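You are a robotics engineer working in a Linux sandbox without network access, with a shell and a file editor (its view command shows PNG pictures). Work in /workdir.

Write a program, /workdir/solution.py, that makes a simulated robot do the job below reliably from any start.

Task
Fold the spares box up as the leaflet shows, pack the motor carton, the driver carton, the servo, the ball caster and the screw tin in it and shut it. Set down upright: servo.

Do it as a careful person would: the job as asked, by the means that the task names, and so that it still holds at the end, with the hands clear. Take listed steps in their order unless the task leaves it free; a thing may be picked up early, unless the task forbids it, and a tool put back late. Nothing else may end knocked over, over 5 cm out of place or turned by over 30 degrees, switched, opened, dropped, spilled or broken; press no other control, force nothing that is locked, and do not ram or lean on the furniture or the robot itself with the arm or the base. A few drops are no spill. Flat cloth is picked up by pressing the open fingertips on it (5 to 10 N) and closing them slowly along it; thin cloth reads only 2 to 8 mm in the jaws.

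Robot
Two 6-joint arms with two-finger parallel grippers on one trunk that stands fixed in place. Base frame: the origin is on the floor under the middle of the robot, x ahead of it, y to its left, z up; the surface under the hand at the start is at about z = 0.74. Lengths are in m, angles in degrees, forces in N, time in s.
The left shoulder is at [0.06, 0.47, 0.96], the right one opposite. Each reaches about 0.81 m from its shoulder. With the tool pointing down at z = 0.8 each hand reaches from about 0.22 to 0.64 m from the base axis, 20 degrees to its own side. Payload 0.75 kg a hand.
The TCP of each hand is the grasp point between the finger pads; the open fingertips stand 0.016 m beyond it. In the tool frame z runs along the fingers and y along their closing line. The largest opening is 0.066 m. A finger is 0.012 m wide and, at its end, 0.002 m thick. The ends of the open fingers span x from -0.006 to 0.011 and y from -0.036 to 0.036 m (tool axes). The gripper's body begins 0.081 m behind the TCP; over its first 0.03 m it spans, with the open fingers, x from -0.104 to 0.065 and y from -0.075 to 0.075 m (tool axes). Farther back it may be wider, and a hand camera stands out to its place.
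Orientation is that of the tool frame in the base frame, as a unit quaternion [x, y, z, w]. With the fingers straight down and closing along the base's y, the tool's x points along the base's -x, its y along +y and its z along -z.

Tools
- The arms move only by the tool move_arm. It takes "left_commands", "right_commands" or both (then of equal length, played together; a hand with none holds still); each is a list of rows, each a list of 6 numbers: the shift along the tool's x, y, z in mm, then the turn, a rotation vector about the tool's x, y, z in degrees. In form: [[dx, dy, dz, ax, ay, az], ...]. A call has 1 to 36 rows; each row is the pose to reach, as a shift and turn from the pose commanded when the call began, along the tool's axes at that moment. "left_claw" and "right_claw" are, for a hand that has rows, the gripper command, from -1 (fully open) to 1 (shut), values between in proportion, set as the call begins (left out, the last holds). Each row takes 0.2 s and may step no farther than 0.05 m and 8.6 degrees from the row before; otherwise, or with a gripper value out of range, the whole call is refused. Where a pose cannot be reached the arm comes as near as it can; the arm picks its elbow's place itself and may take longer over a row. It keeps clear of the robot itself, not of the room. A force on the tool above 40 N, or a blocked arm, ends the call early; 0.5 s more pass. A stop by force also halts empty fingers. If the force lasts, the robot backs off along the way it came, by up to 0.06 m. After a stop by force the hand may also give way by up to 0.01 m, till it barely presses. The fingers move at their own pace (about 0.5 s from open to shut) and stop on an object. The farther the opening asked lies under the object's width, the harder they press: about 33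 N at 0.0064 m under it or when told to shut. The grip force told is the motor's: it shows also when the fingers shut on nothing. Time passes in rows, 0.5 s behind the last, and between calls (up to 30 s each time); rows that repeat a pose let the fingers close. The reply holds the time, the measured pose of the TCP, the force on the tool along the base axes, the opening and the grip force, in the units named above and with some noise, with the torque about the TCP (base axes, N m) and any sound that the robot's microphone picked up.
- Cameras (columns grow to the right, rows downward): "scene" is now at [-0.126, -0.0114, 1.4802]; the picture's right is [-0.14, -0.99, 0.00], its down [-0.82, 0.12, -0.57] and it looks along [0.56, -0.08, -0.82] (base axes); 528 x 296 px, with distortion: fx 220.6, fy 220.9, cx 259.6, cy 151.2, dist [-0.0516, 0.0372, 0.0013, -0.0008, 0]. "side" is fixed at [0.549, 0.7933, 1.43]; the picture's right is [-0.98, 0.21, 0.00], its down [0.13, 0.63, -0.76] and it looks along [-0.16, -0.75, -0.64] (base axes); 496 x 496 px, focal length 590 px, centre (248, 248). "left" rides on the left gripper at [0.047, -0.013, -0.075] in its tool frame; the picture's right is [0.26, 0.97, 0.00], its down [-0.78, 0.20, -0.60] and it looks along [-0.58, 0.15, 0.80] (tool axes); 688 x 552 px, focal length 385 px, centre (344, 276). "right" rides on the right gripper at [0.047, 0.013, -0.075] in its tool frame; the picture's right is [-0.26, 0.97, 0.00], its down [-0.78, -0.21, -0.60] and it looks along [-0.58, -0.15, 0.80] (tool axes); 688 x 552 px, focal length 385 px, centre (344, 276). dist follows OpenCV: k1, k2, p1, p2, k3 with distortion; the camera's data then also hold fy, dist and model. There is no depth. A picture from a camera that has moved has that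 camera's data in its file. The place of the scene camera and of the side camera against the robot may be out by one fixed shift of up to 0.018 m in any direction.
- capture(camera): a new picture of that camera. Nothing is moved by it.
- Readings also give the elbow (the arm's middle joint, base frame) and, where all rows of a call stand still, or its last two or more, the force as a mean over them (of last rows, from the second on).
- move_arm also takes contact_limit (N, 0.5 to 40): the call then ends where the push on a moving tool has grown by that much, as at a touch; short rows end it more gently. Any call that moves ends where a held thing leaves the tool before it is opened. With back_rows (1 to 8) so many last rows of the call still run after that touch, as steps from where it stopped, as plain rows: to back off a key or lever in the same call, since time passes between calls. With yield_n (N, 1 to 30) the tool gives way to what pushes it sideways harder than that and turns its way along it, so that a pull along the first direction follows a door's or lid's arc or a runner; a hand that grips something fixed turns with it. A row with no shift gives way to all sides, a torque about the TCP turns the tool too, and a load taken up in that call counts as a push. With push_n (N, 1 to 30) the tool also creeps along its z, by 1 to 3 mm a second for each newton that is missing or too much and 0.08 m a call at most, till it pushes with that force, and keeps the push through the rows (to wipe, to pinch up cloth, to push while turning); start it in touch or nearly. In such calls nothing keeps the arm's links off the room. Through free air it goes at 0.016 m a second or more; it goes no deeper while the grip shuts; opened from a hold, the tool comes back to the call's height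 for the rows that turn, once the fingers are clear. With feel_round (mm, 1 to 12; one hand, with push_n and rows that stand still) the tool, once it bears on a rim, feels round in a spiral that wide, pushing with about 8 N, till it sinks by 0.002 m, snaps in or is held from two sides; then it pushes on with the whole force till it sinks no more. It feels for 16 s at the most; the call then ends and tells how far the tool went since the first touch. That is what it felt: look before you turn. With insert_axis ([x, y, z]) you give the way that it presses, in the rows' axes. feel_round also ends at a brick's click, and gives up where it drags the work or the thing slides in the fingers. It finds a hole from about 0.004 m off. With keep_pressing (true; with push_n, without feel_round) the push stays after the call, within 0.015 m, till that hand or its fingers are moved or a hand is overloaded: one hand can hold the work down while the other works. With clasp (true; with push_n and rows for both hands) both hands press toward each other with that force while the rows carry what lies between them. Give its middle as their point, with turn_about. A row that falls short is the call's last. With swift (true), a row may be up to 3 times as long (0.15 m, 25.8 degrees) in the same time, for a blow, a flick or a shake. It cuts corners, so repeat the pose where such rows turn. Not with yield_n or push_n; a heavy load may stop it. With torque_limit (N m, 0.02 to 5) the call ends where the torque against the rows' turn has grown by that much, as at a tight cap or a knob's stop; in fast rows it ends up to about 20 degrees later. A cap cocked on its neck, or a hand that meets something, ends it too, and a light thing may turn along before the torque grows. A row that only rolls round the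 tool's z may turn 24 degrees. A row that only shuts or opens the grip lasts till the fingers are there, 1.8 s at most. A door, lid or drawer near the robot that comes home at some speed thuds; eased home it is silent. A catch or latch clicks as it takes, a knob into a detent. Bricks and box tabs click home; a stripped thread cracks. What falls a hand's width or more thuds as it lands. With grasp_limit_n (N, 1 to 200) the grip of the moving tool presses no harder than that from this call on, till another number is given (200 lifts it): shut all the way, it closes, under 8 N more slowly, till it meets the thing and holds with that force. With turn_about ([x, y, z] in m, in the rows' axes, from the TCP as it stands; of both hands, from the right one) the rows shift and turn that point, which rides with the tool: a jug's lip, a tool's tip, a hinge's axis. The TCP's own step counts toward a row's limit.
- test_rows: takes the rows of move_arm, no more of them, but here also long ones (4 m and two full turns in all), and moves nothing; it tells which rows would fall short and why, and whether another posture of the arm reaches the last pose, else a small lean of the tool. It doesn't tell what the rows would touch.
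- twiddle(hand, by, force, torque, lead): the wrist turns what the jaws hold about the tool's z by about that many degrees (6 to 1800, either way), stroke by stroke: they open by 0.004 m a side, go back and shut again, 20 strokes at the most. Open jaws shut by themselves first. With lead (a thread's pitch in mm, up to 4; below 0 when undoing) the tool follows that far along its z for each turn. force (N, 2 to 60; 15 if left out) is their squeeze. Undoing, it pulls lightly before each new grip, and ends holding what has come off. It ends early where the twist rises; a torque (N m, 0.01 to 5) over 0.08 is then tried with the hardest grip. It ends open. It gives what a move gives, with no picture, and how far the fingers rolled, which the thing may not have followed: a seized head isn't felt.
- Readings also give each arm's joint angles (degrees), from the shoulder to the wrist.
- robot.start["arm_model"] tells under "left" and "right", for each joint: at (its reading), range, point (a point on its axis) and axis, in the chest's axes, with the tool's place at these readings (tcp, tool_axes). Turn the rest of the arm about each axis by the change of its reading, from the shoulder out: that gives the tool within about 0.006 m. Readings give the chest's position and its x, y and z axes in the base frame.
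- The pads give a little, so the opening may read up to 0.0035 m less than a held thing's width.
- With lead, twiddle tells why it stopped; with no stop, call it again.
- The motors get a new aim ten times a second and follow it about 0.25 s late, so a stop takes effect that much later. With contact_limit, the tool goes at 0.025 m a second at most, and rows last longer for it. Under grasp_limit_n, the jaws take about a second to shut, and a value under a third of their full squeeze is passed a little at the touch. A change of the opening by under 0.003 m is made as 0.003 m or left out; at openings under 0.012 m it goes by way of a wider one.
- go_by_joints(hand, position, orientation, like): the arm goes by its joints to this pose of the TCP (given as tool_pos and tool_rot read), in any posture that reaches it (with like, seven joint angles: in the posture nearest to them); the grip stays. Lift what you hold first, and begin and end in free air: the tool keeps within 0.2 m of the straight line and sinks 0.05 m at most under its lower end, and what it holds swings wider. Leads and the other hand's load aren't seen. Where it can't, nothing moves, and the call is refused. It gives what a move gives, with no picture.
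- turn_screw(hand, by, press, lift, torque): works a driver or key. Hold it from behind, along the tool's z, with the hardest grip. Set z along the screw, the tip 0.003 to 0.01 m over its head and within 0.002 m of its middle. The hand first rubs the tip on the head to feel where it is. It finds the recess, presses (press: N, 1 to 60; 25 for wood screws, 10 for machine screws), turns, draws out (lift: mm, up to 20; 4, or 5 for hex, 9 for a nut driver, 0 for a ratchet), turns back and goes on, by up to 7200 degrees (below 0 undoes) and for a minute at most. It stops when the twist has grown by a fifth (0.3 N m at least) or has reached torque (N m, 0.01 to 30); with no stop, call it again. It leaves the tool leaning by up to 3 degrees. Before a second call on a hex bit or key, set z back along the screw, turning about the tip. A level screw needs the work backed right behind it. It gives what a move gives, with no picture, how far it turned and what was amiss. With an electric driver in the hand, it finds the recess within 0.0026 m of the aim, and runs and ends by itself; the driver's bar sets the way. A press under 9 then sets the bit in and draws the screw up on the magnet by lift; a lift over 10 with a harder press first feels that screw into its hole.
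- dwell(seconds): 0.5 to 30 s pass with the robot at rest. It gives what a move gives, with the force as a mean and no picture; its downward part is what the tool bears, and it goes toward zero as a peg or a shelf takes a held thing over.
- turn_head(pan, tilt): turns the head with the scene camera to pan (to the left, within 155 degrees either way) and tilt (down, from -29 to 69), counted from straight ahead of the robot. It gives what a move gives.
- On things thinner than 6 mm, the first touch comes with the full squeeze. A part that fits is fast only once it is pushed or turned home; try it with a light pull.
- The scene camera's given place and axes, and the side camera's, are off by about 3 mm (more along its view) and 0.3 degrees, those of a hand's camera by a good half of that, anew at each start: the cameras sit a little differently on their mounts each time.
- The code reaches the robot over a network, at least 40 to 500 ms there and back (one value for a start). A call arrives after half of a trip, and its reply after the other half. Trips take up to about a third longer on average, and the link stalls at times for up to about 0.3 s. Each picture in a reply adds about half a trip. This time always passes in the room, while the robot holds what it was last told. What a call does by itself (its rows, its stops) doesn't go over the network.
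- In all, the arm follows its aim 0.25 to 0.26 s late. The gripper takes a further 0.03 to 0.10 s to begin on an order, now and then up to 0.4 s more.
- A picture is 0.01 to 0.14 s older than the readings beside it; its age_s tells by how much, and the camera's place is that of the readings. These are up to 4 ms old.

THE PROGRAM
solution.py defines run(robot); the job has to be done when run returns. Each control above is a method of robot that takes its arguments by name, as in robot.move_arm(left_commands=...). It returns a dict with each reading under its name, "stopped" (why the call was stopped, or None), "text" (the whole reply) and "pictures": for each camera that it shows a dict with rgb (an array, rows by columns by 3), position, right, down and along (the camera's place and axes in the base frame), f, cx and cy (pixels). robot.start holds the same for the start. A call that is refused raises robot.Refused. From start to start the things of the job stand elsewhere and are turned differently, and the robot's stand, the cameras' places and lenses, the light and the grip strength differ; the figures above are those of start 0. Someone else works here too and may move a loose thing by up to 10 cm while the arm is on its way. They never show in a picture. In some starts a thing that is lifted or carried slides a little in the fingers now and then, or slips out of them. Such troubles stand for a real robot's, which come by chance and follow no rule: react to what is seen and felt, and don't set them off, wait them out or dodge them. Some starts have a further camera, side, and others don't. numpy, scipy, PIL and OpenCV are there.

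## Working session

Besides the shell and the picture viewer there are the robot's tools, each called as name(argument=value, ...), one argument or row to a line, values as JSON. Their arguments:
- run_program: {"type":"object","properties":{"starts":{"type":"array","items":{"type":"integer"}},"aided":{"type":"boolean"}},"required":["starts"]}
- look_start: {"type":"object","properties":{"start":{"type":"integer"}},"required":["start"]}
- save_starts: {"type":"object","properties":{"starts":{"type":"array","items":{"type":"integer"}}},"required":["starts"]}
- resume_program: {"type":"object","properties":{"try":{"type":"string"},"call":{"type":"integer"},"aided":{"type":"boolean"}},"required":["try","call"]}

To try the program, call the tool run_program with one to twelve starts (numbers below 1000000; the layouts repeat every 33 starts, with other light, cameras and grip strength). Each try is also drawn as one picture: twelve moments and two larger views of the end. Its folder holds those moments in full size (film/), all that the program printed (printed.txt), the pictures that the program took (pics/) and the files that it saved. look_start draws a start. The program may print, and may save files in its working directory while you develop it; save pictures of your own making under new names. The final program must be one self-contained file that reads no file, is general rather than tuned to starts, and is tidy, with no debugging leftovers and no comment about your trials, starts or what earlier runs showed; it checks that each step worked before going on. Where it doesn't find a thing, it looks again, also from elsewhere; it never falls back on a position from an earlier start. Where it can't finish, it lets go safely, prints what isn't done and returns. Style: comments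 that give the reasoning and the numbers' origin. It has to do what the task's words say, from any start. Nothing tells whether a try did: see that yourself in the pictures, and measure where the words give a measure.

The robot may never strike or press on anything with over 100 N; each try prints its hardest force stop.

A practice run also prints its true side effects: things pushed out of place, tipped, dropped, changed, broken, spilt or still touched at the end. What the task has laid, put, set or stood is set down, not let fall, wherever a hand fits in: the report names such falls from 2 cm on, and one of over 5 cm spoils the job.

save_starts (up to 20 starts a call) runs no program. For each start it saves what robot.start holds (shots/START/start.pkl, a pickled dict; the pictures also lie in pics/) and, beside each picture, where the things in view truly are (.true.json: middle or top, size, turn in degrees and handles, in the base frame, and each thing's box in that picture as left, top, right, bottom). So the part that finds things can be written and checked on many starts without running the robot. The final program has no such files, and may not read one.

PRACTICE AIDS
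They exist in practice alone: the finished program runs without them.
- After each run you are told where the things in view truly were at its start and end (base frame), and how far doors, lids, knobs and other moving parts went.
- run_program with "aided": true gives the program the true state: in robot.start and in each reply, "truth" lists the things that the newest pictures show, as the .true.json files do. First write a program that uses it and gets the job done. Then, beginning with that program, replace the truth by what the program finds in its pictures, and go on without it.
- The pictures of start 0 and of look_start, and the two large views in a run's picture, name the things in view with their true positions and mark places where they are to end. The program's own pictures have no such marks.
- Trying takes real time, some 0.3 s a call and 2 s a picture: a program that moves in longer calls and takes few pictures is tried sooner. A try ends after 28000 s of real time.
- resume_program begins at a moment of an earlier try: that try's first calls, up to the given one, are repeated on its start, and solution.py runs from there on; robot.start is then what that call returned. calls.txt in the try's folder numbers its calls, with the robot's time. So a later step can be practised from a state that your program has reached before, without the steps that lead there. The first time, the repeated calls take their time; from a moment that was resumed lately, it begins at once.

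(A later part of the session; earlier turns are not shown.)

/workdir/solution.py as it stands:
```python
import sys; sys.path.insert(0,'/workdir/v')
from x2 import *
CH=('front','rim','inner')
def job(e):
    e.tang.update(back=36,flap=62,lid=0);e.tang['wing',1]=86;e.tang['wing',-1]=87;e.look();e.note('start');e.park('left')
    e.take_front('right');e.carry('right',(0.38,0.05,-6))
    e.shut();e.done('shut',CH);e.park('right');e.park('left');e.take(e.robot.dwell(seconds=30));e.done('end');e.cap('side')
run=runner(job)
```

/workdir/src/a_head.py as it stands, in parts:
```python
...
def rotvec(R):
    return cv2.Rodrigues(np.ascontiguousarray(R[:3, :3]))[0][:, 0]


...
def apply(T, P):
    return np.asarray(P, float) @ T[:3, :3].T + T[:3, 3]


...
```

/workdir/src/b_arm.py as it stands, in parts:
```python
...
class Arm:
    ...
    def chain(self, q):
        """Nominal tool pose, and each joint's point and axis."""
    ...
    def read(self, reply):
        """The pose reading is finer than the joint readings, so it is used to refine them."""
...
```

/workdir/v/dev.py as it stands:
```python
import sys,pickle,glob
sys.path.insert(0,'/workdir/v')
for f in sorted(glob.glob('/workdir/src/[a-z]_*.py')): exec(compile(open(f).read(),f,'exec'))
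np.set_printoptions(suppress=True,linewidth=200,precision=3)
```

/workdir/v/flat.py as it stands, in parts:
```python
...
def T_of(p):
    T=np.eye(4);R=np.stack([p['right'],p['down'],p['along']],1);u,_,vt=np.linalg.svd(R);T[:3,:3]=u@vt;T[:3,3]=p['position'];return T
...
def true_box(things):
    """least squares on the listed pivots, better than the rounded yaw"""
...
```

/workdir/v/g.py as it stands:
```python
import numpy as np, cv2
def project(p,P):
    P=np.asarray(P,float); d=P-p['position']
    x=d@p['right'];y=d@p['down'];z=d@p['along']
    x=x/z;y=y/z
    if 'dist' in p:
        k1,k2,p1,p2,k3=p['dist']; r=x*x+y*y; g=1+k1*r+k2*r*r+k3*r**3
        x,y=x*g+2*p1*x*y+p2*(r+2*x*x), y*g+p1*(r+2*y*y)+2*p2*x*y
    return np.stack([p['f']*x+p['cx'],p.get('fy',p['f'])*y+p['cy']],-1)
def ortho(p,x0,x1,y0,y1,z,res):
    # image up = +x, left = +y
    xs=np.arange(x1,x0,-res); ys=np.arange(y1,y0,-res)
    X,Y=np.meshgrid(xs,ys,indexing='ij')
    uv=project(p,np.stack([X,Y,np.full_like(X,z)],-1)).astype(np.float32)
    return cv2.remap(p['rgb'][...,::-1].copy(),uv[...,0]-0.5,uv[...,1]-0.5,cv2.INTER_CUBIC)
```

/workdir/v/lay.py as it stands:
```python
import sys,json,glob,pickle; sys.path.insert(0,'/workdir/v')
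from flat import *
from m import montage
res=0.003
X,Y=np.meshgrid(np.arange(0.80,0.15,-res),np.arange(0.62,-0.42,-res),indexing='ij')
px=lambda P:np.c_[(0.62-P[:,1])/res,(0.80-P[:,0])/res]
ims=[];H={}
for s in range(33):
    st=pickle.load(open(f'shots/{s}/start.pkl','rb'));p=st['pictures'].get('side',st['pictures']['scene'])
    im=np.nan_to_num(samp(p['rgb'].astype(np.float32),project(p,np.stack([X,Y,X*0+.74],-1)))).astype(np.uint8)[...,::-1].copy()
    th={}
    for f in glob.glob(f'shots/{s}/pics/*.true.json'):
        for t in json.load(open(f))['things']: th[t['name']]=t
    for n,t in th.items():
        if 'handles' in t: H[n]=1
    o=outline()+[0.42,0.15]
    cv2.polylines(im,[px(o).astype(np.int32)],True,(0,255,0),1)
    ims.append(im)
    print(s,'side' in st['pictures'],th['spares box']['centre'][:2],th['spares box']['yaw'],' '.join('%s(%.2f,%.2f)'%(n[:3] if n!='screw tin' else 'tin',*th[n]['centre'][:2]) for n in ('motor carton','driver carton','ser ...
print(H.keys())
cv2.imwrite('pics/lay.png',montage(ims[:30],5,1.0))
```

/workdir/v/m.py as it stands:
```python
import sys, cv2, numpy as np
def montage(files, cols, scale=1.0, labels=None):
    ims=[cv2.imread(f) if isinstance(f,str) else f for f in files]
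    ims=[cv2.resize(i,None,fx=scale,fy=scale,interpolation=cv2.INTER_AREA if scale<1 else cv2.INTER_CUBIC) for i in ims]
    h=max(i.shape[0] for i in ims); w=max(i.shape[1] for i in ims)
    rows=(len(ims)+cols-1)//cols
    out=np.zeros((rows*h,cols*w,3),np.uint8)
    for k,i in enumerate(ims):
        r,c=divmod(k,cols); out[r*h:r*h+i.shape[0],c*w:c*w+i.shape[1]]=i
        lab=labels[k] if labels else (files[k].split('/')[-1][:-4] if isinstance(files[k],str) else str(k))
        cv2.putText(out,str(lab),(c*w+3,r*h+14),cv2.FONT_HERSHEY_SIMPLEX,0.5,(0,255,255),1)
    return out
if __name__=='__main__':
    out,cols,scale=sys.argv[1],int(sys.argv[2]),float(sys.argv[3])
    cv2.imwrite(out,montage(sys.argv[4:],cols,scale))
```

```bash
cd /workdir && python3 v/lay.py && python3 - <<'E'
import sys;sys.path.insert(0,'v')
from m import montage
import cv2
cv2.imwrite('pics/t.png',montage([cv2.imread(f'shots/{s}/pics/000_scene.png') for s in (1,2,3,4,5,6,7,8,9,10,11,12)],3,1.0,[1,2,3,4,5,6,7,8,9,10,11,12]))
E
```

```text
0 True [0.387, 0.093] -21.0 mot(0.64,-0.12) dri(0.63,-0.18) ser(0.40,-0.13) bal(0.31,-0.10) tin(0.32,-0.17)
1 True [0.421, 0.02] -11.0 mot(0.69,-0.23) dri(0.58,-0.26) ser(0.50,-0.24) bal(0.38,-0.22) tin(0.28,-0.21)
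2 True [0.472, 0.051] 7.0 mot(0.59,-0.20) dri(0.70,-0.17) ser(0.52,-0.18) bal(0.36,-0.18) tin(0.31,-0.07)
3 True [0.398, 0.08] 22.0 mot(0.65,-0.15) dri(0.49,-0.17) ser(0.31,-0.10) bal(0.37,-0.15) tin(0.30,-0.17)
4 True [0.455, 0.121] -3.0 mot(0.69,-0.19) dri(0.46,-0.13) ser(0.54,-0.20) bal(0.31,-0.09) tin(0.30,-0.19)
5 True [0.438, 0.201] -5.0 mot(0.55,-0.03) dri(0.54,-0.12) ser(0.29,-0.11) bal(0.40,-0.02) tin(0.47,-0.10)
6 True [0.413, 0.133] 13.0 mot(0.44,-0.14) dri(0.60,-0.15) ser(0.32,-0.12) bal(0.70,-0.17) tin(0.29,-0.20)
7 True [0.404, 0.131] -7.0 mot(0.58,-0.12) dri(0.51,-0.13) ser(0.43,-0.10) bal(0.28,-0.04) tin(0.33,-0.10)
8 True [0.459, 0.132] -3.0 mot(0.62,-0.09) dri(0.51,-0.13) ser(0.29,-0.09) bal(0.43,-0.14) tin(0.27,0.04)
9 True [0.405, 0.204] -1.0 mot(0.57,-0.12) dri(0.55,-0.04) ser(0.46,-0.11) bal(0.41,-0.01) tin(0.31,-0.06)
10 True [0.433, 0.094] 27.0 mot(0.65,-0.14) dri(0.53,-0.16) ser(0.31,-0.22) bal(0.28,-0.07) tin(0.37,-0.15)
11 True [0.389, 0.207] 28.0 mot(0.49,-0.10) dri(0.59,-0.08) ser(0.44,-0.01) bal(0.36,-0.05) tin(0.28,0.03)
12 True [0.467, 0.108] 6.0 mot(0.35,-0.15) dri(0.51,-0.13) ser(0.59,-0.14) bal(0.31,-0.22) tin(0.31,-0.06)
13 True [0.447, 0.121] -12.0 mot(0.63,-0.10) dri(0.53,-0.16) ser(0.46,-0.13) bal(0.39,-0.17) tin(0.29,-0.06)
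14 True [0.445, 0.058] -1.0 mot(0.65,-0.13) dri(0.52,-0.17) ser(0.44,-0.21) bal(0.39,-0.16) tin(0.29,-0.17)
15 True [0.398, 0.004] 11.0 mot(0.59,-0.23) dri(0.45,-0.22) ser(0.39,-0.23) bal(0.56,-0.15) tin(0.31,-0.21)
16 True [0.384, 0.081] -4.0 mot(0.39,-0.27) dri(0.44,-0.17) ser(0.56,-0.19) bal(0.37,-0.21) tin(0.33,-0.14)
17 True [0.392, 0.031] -25.0 mot(0.64,-0.26) dri(0.55,-0.16) ser(0.30,-0.14) bal(0.29,-0.23) tin(0.37,-0.25)
18 True [0.361, 0.179] -15.0 mot(0.62,-0.04) dri(0.50,-0.17) ser(0.48,-0.04) bal(0.35,-0.12) tin(0.27,-0.06)
19 True [0.426, 0.165] 8.0 mot(0.58,-0.09) dri(0.47,-0.18) ser(0.41,-0.07) bal(0.35,-0.12) tin(0.27,-0.06)
20 True [0.472, 0.04] -3.0 mot(0.56,-0.17) dri(0.67,-0.19) ser(0.44,-0.19) bal(0.37,-0.19) tin(0.30,-0.18)
21 True [0.366, 0.163] -14.0 mot(0.49,-0.14) dri(0.54,-0.03) ser(0.46,-0.06) bal(0.37,-0.09) tin(0.29,-0.09)
22 True [0.424, 0.088] 15.0 mot(0.49,-0.15) dri(0.65,-0.16) ser(0.57,-0.14) bal(0.39,-0.18) tin(0.31,-0.14)
23 True [0.367, 0.147] -21.0 mot(0.54,-0.05) dri(0.46,-0.10) ser(0.59,-0.12) bal(0.28,-0.14) tin(0.29,-0.07)
24 True [0.39, 0.084] 20.0 mot(0.49,-0.17) dri(0.38,-0.15) ser(0.61,-0.18) bal(0.37,-0.23) tin(0.28,-0.18)
25 True [0.391, 0.063] -27.0 mot(0.59,-0.23) dri(0.31,-0.24) ser(0.55,-0.14) bal(0.51,-0.23) tin(0.35,-0.16)
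26 True [0.434, 0.098] 0.0 mot(0.63,-0.10) dri(0.49,-0.13) ser(0.38,-0.16) bal(0.29,-0.20) tin(0.32,-0.11)
27 True [0.473, 0.14] -6.0 mot(0.63,-0.12) dri(0.49,-0.08) ser(0.46,-0.16) bal(0.28,-0.18) tin(0.36,-0.15)
28 True [0.441, 0.067] 1.0 mot(0.57,-0.21) dri(0.66,-0.21) ser(0.45,-0.25) bal(0.46,-0.18) tin(0.32,-0.14)
29 True [0.437, 0.299] 24.0 mot(0.53,-0.03) dri(0.38,-0.13) ser(0.55,0.06) bal(0.27,0.00) tin(0.40,-0.01)
30 True [0.416, -0.039] 6.0 mot(0.56,-0.27) dri(0.46,-0.28) ser(0.66,-0.17) bal(0.66,-0.26) tin(0.30,-0.25)
31 True [0.383, 0.235] 16.0 mot(0.55,-0.06) dri(0.40,-0.01) ser(0.29,-0.13) bal(0.28,-0.00) tin(0.38,-0.10)
32 True [0.447, 0.084] -22.0 mot(0.63,-0.18) dri(0.61,-0.08) ser(0.36,-0.12) bal(0.47,-0.19) tin(0.37,-0.19)
dict_keys(['spares box inner wall', 'spares box right front ear', 'spares box left back ear', 'spares box left front ear', 'spares box right back ear', 'spares box left lid wing', 'spares box right lid wing'])
```

View /workdir/pics/lay.png

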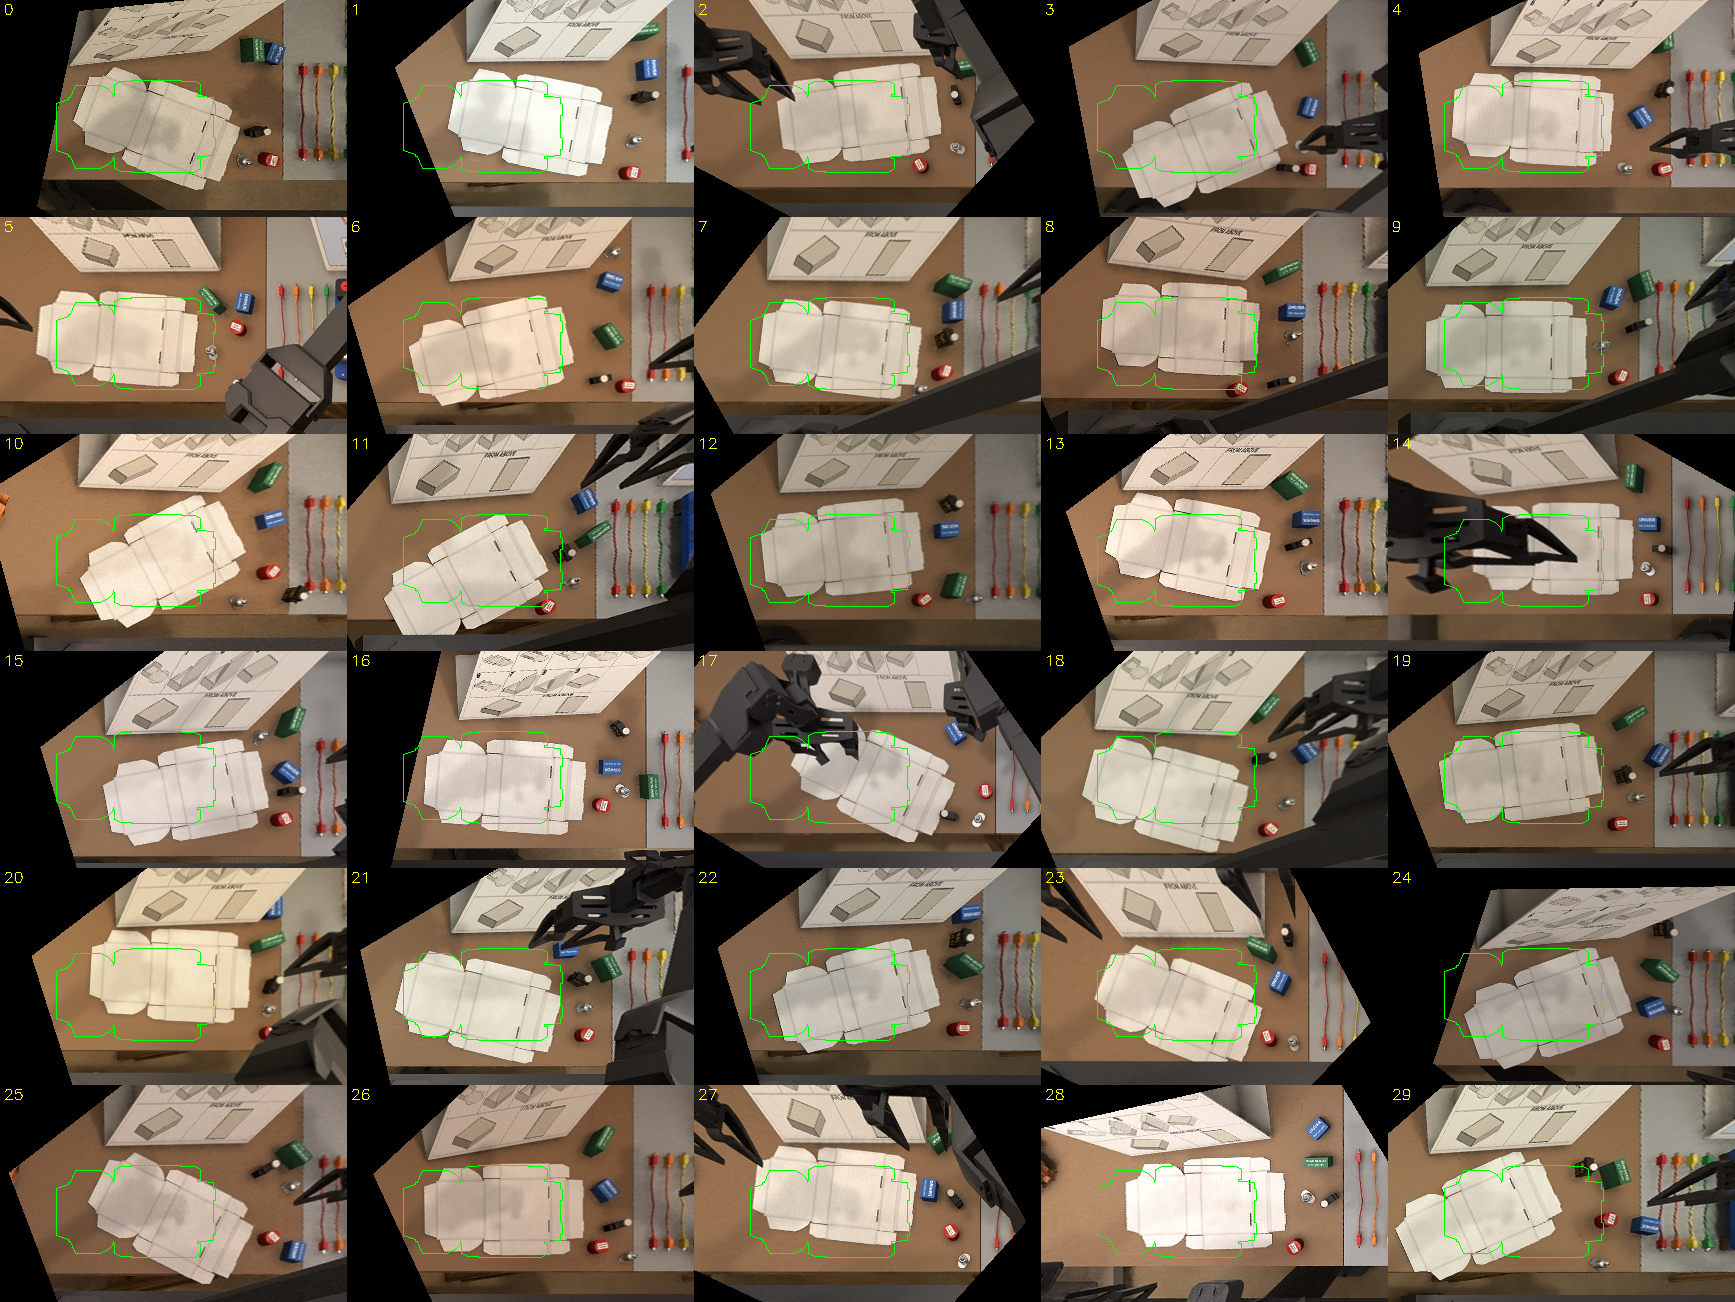

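View /workdir/pics/t.png

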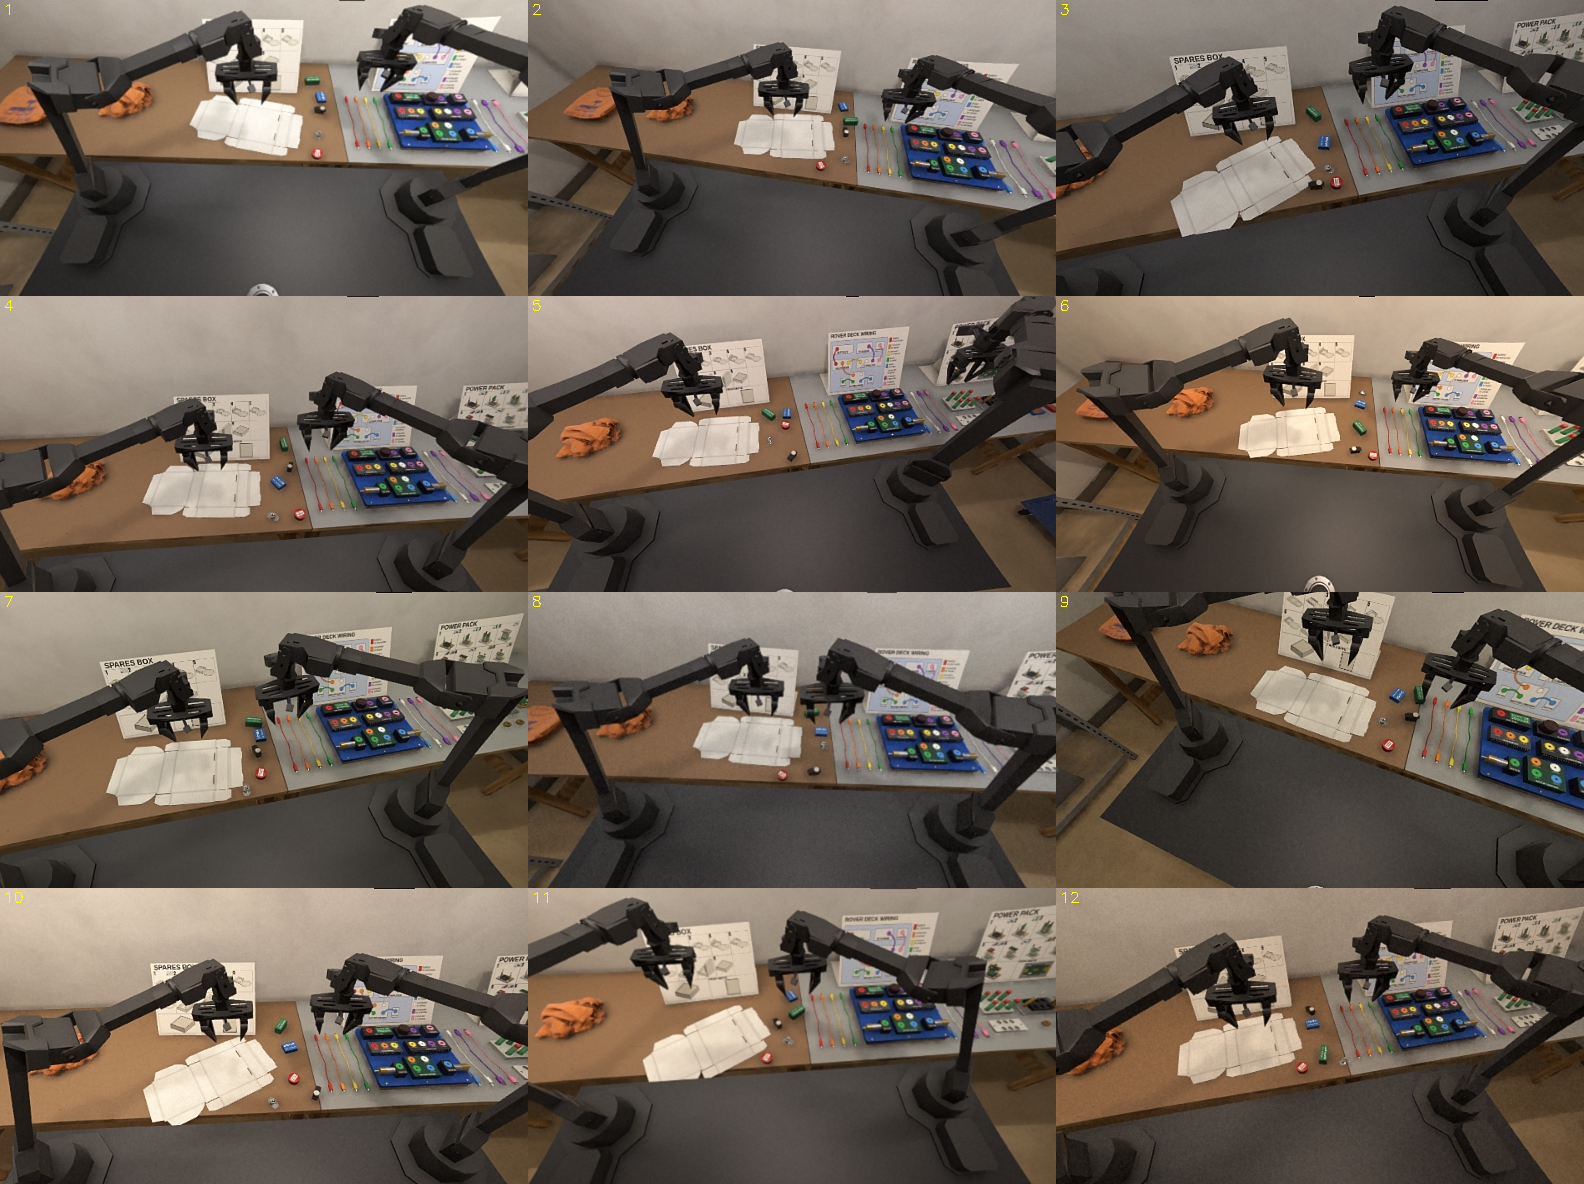

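```bash
cd /workdir && cat runs/005_start15/solution.py | head -60; ls runs/005_start15/pics | head -50; head -20 runs/005_start15/calls.txt | cut -c1-200; cat shots/3/pics/000_scene.json; python3 - <<'E'
import sys;sys.path.insert(0,'v')
from m import montage
import cv2
cv2.imwrite('pics/t.png',montage([cv2.imread(f'shots/{s}/pics/000_{c}.png') for s,c in ((3,'left'),(9,'left'),(20,'left'),(3,'right'),(9,'right'),(20,'right'))],3,0.8,[3,9,20,3,9,20]))
E
```

```text
import numpy as np, pickle, sys
sys.path.insert(0,'/workdir/v')
from kin import *
from flat import true_box
def run(robot):
    s=robot.start
    cmd={h:pose_of(s,h) for h in('left','right')}
    log=[s]; B=true_box(s['truth']); rng=np.random.default_rng(1)
    def go(h,T,**k):
        E=np.linalg.inv(cmd[h])@T; d=E[:3,3]; rv=Rot.from_matrix(E[:3,:3]).as_rotvec(degrees=True)
        n=int(max(np.linalg.norm(d)/0.04,np.linalg.norm(rv)/8))+1
        rows=[list(d*1000*(i+1)/n)+list(rv*(i+1)/n) for i in range(n)]
        rows+=[rows[-1]]*2
        r=robot.move_arm(**{h+'_commands':rows},**k)
        cmd[h]=T; r['cmd']=T; r['hand']=h
        return r
    D=Rot.from_quat([0,1,0,0])
    def mk(p,R):
        T=np.eye(4);T[:3,:3]=R.as_matrix();T[:3,3]=p;return T
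    go('right',mk([0.3,-0.4,1.0],D))
    for h,sg in(('left',1),('right',-1)):
        K=Kin(s,h); n=0; q=None
        while n<22:
            p=B[:3,3]+[rng.uniform(-.1,.08),rng.uniform(-.12,.12)+0.04*(sg>0),rng.uniform(0.07,0.2)]
            az=np.degrees(np.arctan2(p[1]-0.47*sg,p[0]-0.06))
            R=Rot.from_euler('z',az,degrees=True)*Rot.from_euler('yx',[-rng.uniform(-5,50),rng.uniform(-25,25)],degrees=True)*D*Rot.from_euler('z',rng.uniform(-100,100),degrees=True)
            T=mk(p,R); c=T@[0.047,0,-0.075,1]; a=R.apply([-0.72,0,0.69]);a=R.apply([-0.45,0,0.89])
            if a[2]>-0.4: continue
            hit=np.linalg.inv(B)@np.r_[c[:3]+a*(0.74-c[2])/a[2],1]
            if abs(hit[0])>0.1 or not -0.1<hit[1]<0.2: continue
            if np.linalg.norm(Rot.from_matrix(cmd[h][:3,:3].T@T[:3,:3]).as_rotvec())>2: continue
            qq,e=K.ik(T,q)
            if e>1e-3 or qq[2]<np.radians(25) or abs(qq[4])<0.25 or abs(qq[3])>1.5: continue
            q=qq;r=go(h,T); r2=robot.capture(camera=h); r['pictures']=r2['pictures']; r['cap']={k:v for k,v in r2.items() if k!='pictures'}; log.append(r); n+=1
            if r['stopped']: print(r['stopped']); break
        go(h,mk([0.3,0.4*sg,1.0],Rot.from_euler('z',-50*sg,degrees=True)*D))
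    pickle.dump(log,open('log.pkl','wb'))
000_left.json
000_left.png
000_right.json
000_right.png
000_scene.json
000_scene.png
000_side.json
000_side.png
003_left.json
003_left.png
006_left.json
006_left.png
008_left.json
008_left.png
011_left.json
011_left.png
013_left.json
013_left.png
016_left.json
016_left.png
018_left.json
018_left.png
021_left.json
021_left.png
023_left.json
023_left.png
026_left.json
026_left.png
028_left.json
028_left.png
031_left.json
031_left.png
033_left.json
033_left.png
035_left.json
035_left.png
038_left.json
038_left.png
040_left.json
040_left.png
043_left.json
043_left.png
045_left.json
045_left.png
048_left.json
048_left.png
050_left.json
050_left.png
052_left.json
052_left.png
1 1.7 s move_arm
2 3.8 s move_arm
3 4.1 s capture
4 8.2 s move_arm
5 8.4 s capture
6 11.3 s move_arm
7 11.6 s capture
8 15.4 s move_arm
9 15.7 s capture
10 18.5 s move_arm
11 18.8 s capture
12 20.8 s move_arm
13 21.1 s capture
14 23.4 s move_arm
15 23.6 s capture
16 26.7 s move_arm
17 26.9 s capture
18 29.0 s move_arm
19 29.2 s capture
20 31.9 s move_arm
{"position": [-0.1222, -0.017, 1.4857], "right": [-0.1968, -0.9804, 0.0], "down": [-0.7697, 0.1545, -0.6195], "along": [0.6074, -0.1219, -0.785], "f": 250.6, "cx": 259.6, "cy": 151.2, "fy": 250.8, "dist": [-0.0516, 0.0372, 0.0013, -0.0008, 0], "model": "radial", "age_s": 0.039}
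```

View /workdir/pics/t.png

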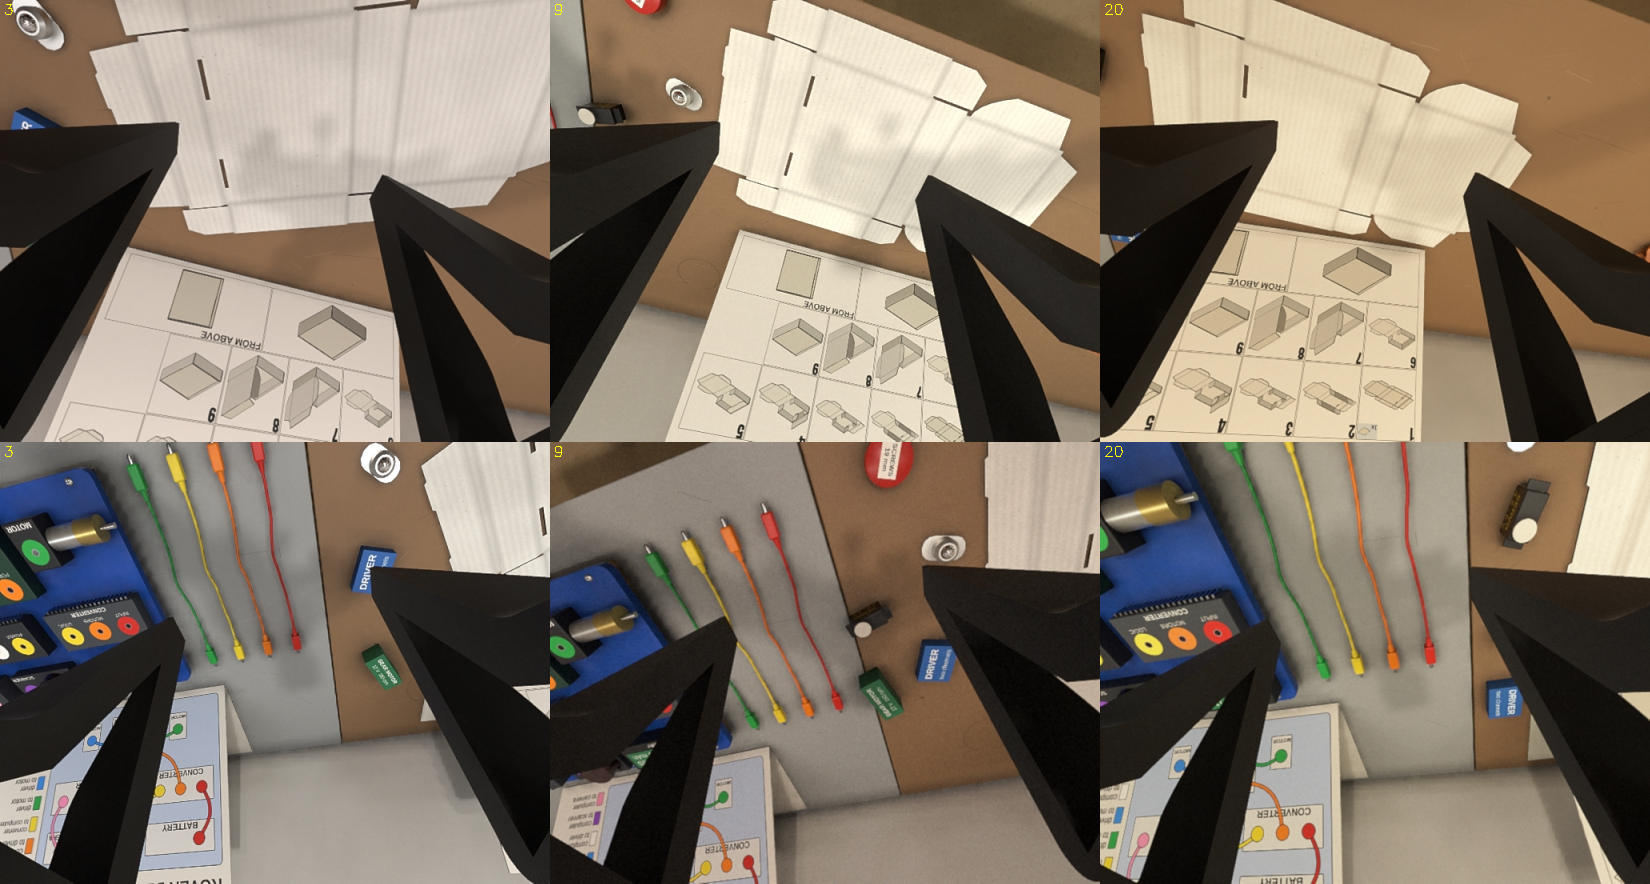

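```bash
cd /workdir && cat > v/col.py <<'E'
from dev import *
import json
from g import project
from flat import true_box,T_of
for s in range(33):
    st=pickle.load(open(f'shots/{s}/start.pkl','rb'));th={}
    for f in glob.glob(f'shots/{s}/pics/*.true.json'):
        for t in json.load(open(f))['things']: th[t['name']]=t
    B=true_box(list(th.values()));o=''
    for c in ('scene','left'):
        p=st['pictures'][c];im=cv2.GaussianBlur(p['rgb'].astype(np.float32),(0,0),1)
        ch=np.log((im[...,0]+5)/(im[...,2]+5));L=im[...,1]
        top=L>np.percentile(L,96);w=np.median(ch[top]);Lw=np.median(L[top])
        br=(ch>w+0.3)&(L>0.2*Lw)
        m=np.zeros(L.shape,np.uint8);cv2.fillPoly(m,[project(p,apply(B,np.array([[-.07,-.07,0],[.07,-.07,0],[.07,.2,0],[-.07,.2,0]]))).astype(np.int32)],1);m=(m>0)&(L>0.3*Lw)
        o+=' | top %.2f %3.0f card %.2f..%.2f %3.0f brown %.2f %3.0f dark %2.0f'%(w,Lw,*np.percentile(ch[m],[20,80]),np.median(L[m]),np.median(ch[br]),np.median(L[br]),np.percentile(L,10)) if m.any() else ''
    a=Arm(st,'left');a.read(st);M=inv(a.chain(a.q)[0])@T_of(st['pictures']['left']);d=inv(a.mount)@M
    print(s,o,'f%.0f %.0f'%(st['pictures']['scene']['f'],p['f']),(d[:3,3]*1000).round(1),(rotvec(d)/DEG).round(2))
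E
python3 v/col.py
```

```text
0  | top 0.12 180 card 0.10..0.12 165 brown 0.56  75 dark 32 | top 0.21 185 card 0.21..0.22 159 brown 0.67  79 dark 15 f221 385 [-0.3  2.1  0.6] [ 0.03 -0.01  0.04]
1  | top 0.08 237 card 0.05..0.08 239 brown 0.53 104 dark 41 | top 0.05 223 card 0.05..0.07 214 brown 0.51 100 dark 18 f211 385 [-1.4  0.8 -0.3] [0.   0.09 0.  ]
2  | top 0.11 195 card 0.10..0.11 199 brown 0.55  80 dark 41 | top 0.18 192 card 0.18..0.19 177 brown 0.63  86 dark 17 f191 385 [ 1.6  0.  -1. ] [-0.01  0.   -0.01]
3  | top 0.10 170 card 0.09..0.10 170 brown 0.54  77 dark 30 | top 0.12 214 card 0.10..0.11 201 brown 0.54  99 dark 23 f251 385 [-0.4 -0.8 -1.5] [-0.09  0.09 -0.01]
4  | top 0.13 189 card 0.12..0.13 185 brown 0.58  92 dark 42 | top 0.14 216 card 0.14..0.15 195 brown 0.59 104 dark 23 f218 385 [ 1.5 -0.2 -1.2] [-0.    0.08 -0.07]
5  | top 0.14 196 card 0.13..0.14 193 brown 0.58  85 dark 33 | top 0.19 205 card 0.19..0.20 185 brown 0.65  99 dark 19 f194 385 [ 1.5 -0.6  0. ] [-0.04  0.05  0.05]
6  | top 0.24 217 card 0.22..0.24 211 brown 0.70  89 dark 40 | top 0.22 217 card 0.22..0.23 195 brown 0.69  96 dark 18 f188 385 [-0.9 -0.5 -1.1] [0.05 0.02 0.06]
7  | top 0.16 196 card 0.15..0.16 188 brown 0.60  91 dark 39 | top 0.19 207 card 0.19..0.20 184 brown 0.64  97 dark 22 f241 385 [-1.4 -0.6 -1.1] [0.02 0.18 0.01]
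8  | top 0.10 191 card 0.09..0.10 186 brown 0.54  81 dark 33 | top 0.17 222 card 0.16..0.17 201 brown 0.59 102 dark 20 f212 385 [-0.2  1.9  0.4] [0.04 0.08 0.01]
9  | top 0.19 183 card 0.18..0.19 175 brown 0.63  84 dark 33 | top 0.12 246 card 0.13..0.14 232 brown 0.56 111 dark 28 f239 385 [1.1 1.6 0.6] [ 0.07 -0.    0.04]
10  | top 0.16 229 card 0.14..0.17 229 brown 0.64 110 dark 41 | top 0.05 247 card 0.04..0.08 235 brown 0.54 120 dark 25 f241 385 [-1.3  1.2  0.1] [ 0.01 -0.01 -0.02]
11  | top 0.18 213 card 0.18..0.19 213 brown 0.64 101 dark 37 | top 0.15 226 card 0.16..0.17 214 brown 0.61 108 dark 25 f220 385 [ 1.7  0.5 -0.3] [ 0.07 -0.09 -0.09]
12  | top 0.25 185 card 0.24..0.25 186 brown 0.69  86 dark 31 | top 0.17 207 card 0.17..0.18 193 brown 0.61  94 dark 18 f228 385 [ 1.5  0.7 -0.8] [-0.   -0.01  0.07]
13  | top 0.13 231 card 0.12..0.15 218 brown 0.59 109 dark 50 | top 0.14 179 card 0.14..0.15 152 brown 0.60  86 dark 17 f211 385 [-0.4  1.9  0.6] [ 0.09 -0.01  0.06]
14  | top 0.16 195 card 0.14..0.15 197 brown 0.59  82 dark 36 | top 0.14 173 card 0.13..0.14 156 brown 0.58  80 dark 15 f198 385 [-0.8  1.5  0.2] [-0.01 -0.03  0.08]
15  | top 0.10 238 card 0.08..0.11 243 brown 0.52 110 dark 50 | top 0.13 234 card 0.13..0.14 225 brown 0.58 113 dark 27 f214 385 [ 1.2 -0.8 -1.5] [ 0.    0.01 -0.09]
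16  | top 0.09 202 card 0.08..0.11 202 brown 0.54  93 dark 44 | top 0.09 215 card 0.10..0.11 198 brown 0.54 103 dark 21 f189 385 [0.3 2.  0.7] [-0.03  0.01  0.05]
17  | top 0.16 195 card 0.15..0.16 189 brown 0.60  86 dark 34 | top 0.14 209 card 0.14..0.15 186 brown 0.59  94 dark 22 f256 385 [-0.5  1.6  0.6] [ 0.04 -0.01  0.05]
18  | top 0.14 190 card 0.14..0.15 200 brown 0.58  83 dark 38 | top 0.03 198 card 0.02..0.03 191 brown 0.45  92 dark 21 f186 385 [ 1.7  0.7 -0.7] [0.12 0.02 0.03]
19  | top 0.12 170 card 0.11..0.12 170 brown 0.57  77 dark 35 | top 0.09 185 card 0.09..0.09 175 brown 0.52  86 dark 16 f219 385 [-1.4  1.7  0.2] [-0.    0.11  0.09]
20  | top 0.25 232 card 0.19..0.28 236 brown 0.75 113 dark 41 | top 0.22 224 card 0.22..0.25 213 brown 0.70 113 dark 23 f249 385 [1.  1.5 0.6] [-0.04  0.08 -0.06]
21  | top 0.14 217 card 0.12..0.14 219 brown 0.58  95 dark 39 | top 0.07 196 card 0.09..0.11 177 brown 0.54  92 dark 20 f204 385 [0.3 1.7 0.9] [0.02 0.   0.08]
22  | top 0.13 177 card 0.11..0.12 181 brown 0.57  75 dark 33 | top 0.12 187 card 0.11..0.12 178 brown 0.56  88 dark 19 f210 385 [-1.4  0.5 -0.4] [ 0.01  0.01 -0.16]
23  | top 0.18 209 card 0.17..0.18 212 brown 0.62 102 dark 51 | top 0.19 192 card 0.19..0.21 177 brown 0.66  90 dark 20 f203 385 [ 0.6 -0.5 -1.2] [0.08 0.08 0.06]
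24  | top 0.13 177 card 0.13..0.14 177 brown 0.58  81 dark 37 | top 0.13 182 card 0.12..0.14 169 brown 0.57  79 dark 16 f203 385 [0.2 1.5 0.3] [-0.01  0.05 -0.02]
25  | top 0.15 177 card 0.13..0.14 171 brown 0.57  80 dark 39 | top 0.11 183 card 0.11..0.12 172 brown 0.56  86 dark 19 f192 385 [ 1.1 -0.4 -1.4] [0.01 0.05 0.07]
26  | top 0.25 197 card 0.25..0.25 191 brown 0.71  90 dark 33 | top 0.21 208 card 0.21..0.21 196 brown 0.65  95 dark 18 f236 385 [-0.6 -0.9 -1.6] [0.05 0.   0.02]
27  | top 0.17 186 card 0.16..0.17 184 brown 0.62  83 dark 38 | top 0.20 187 card 0.20..0.20 170 brown 0.64  89 dark 15 f223 385 [-0.4 -0.8 -1.4] [-0.02  0.08  0.07]
28  | top 0.02 232 card 0.01..0.02 237 brown 0.44 105 dark 43 | top 0.00 255 card 0.00..0.03 253 brown 0.45 133 dark 29 f208 385 [-1.6  1.  -0. ] [ 0.08  0.08 -0.05]
29  | top 0.00 255 card -0.00..0.00 255 brown 0.54 142 dark 60 | top 0.09 240 card 0.10..0.12 225 brown 0.55 116 dark 23 f210 385 [ 0.4 -0.1 -1.1] [-0.06  0.03 -0.06]
30  | top 0.18 188 card 0.18..0.19 191 brown 0.61  83 dark 33 | top 0.17 181 card 0.17..0.18 175 brown 0.64  81 dark 13 f244 385 [-1.4  0.7 -0.2] [ 0.1   0.01 -0.03]
31  | top 0.14 234 card 0.12..0.18 237 brown 0.66 119 dark 33 | top 0.11 251 card 0.12..0.18 241 brown 0.64 115 dark 25 f255 385 [ 1.2  0.6 -0.5] [-0.02 -0.05  0.11]
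32  | top 0.10 209 card 0.08..0.10 213 brown 0.55  91 dark 32 | top 0.07 218 card 0.07..0.09 206 brown 0.53 105 dark 18 f235 385 [-1.  -0.4 -1.2] [-0.01 -0.03  0.07]
```

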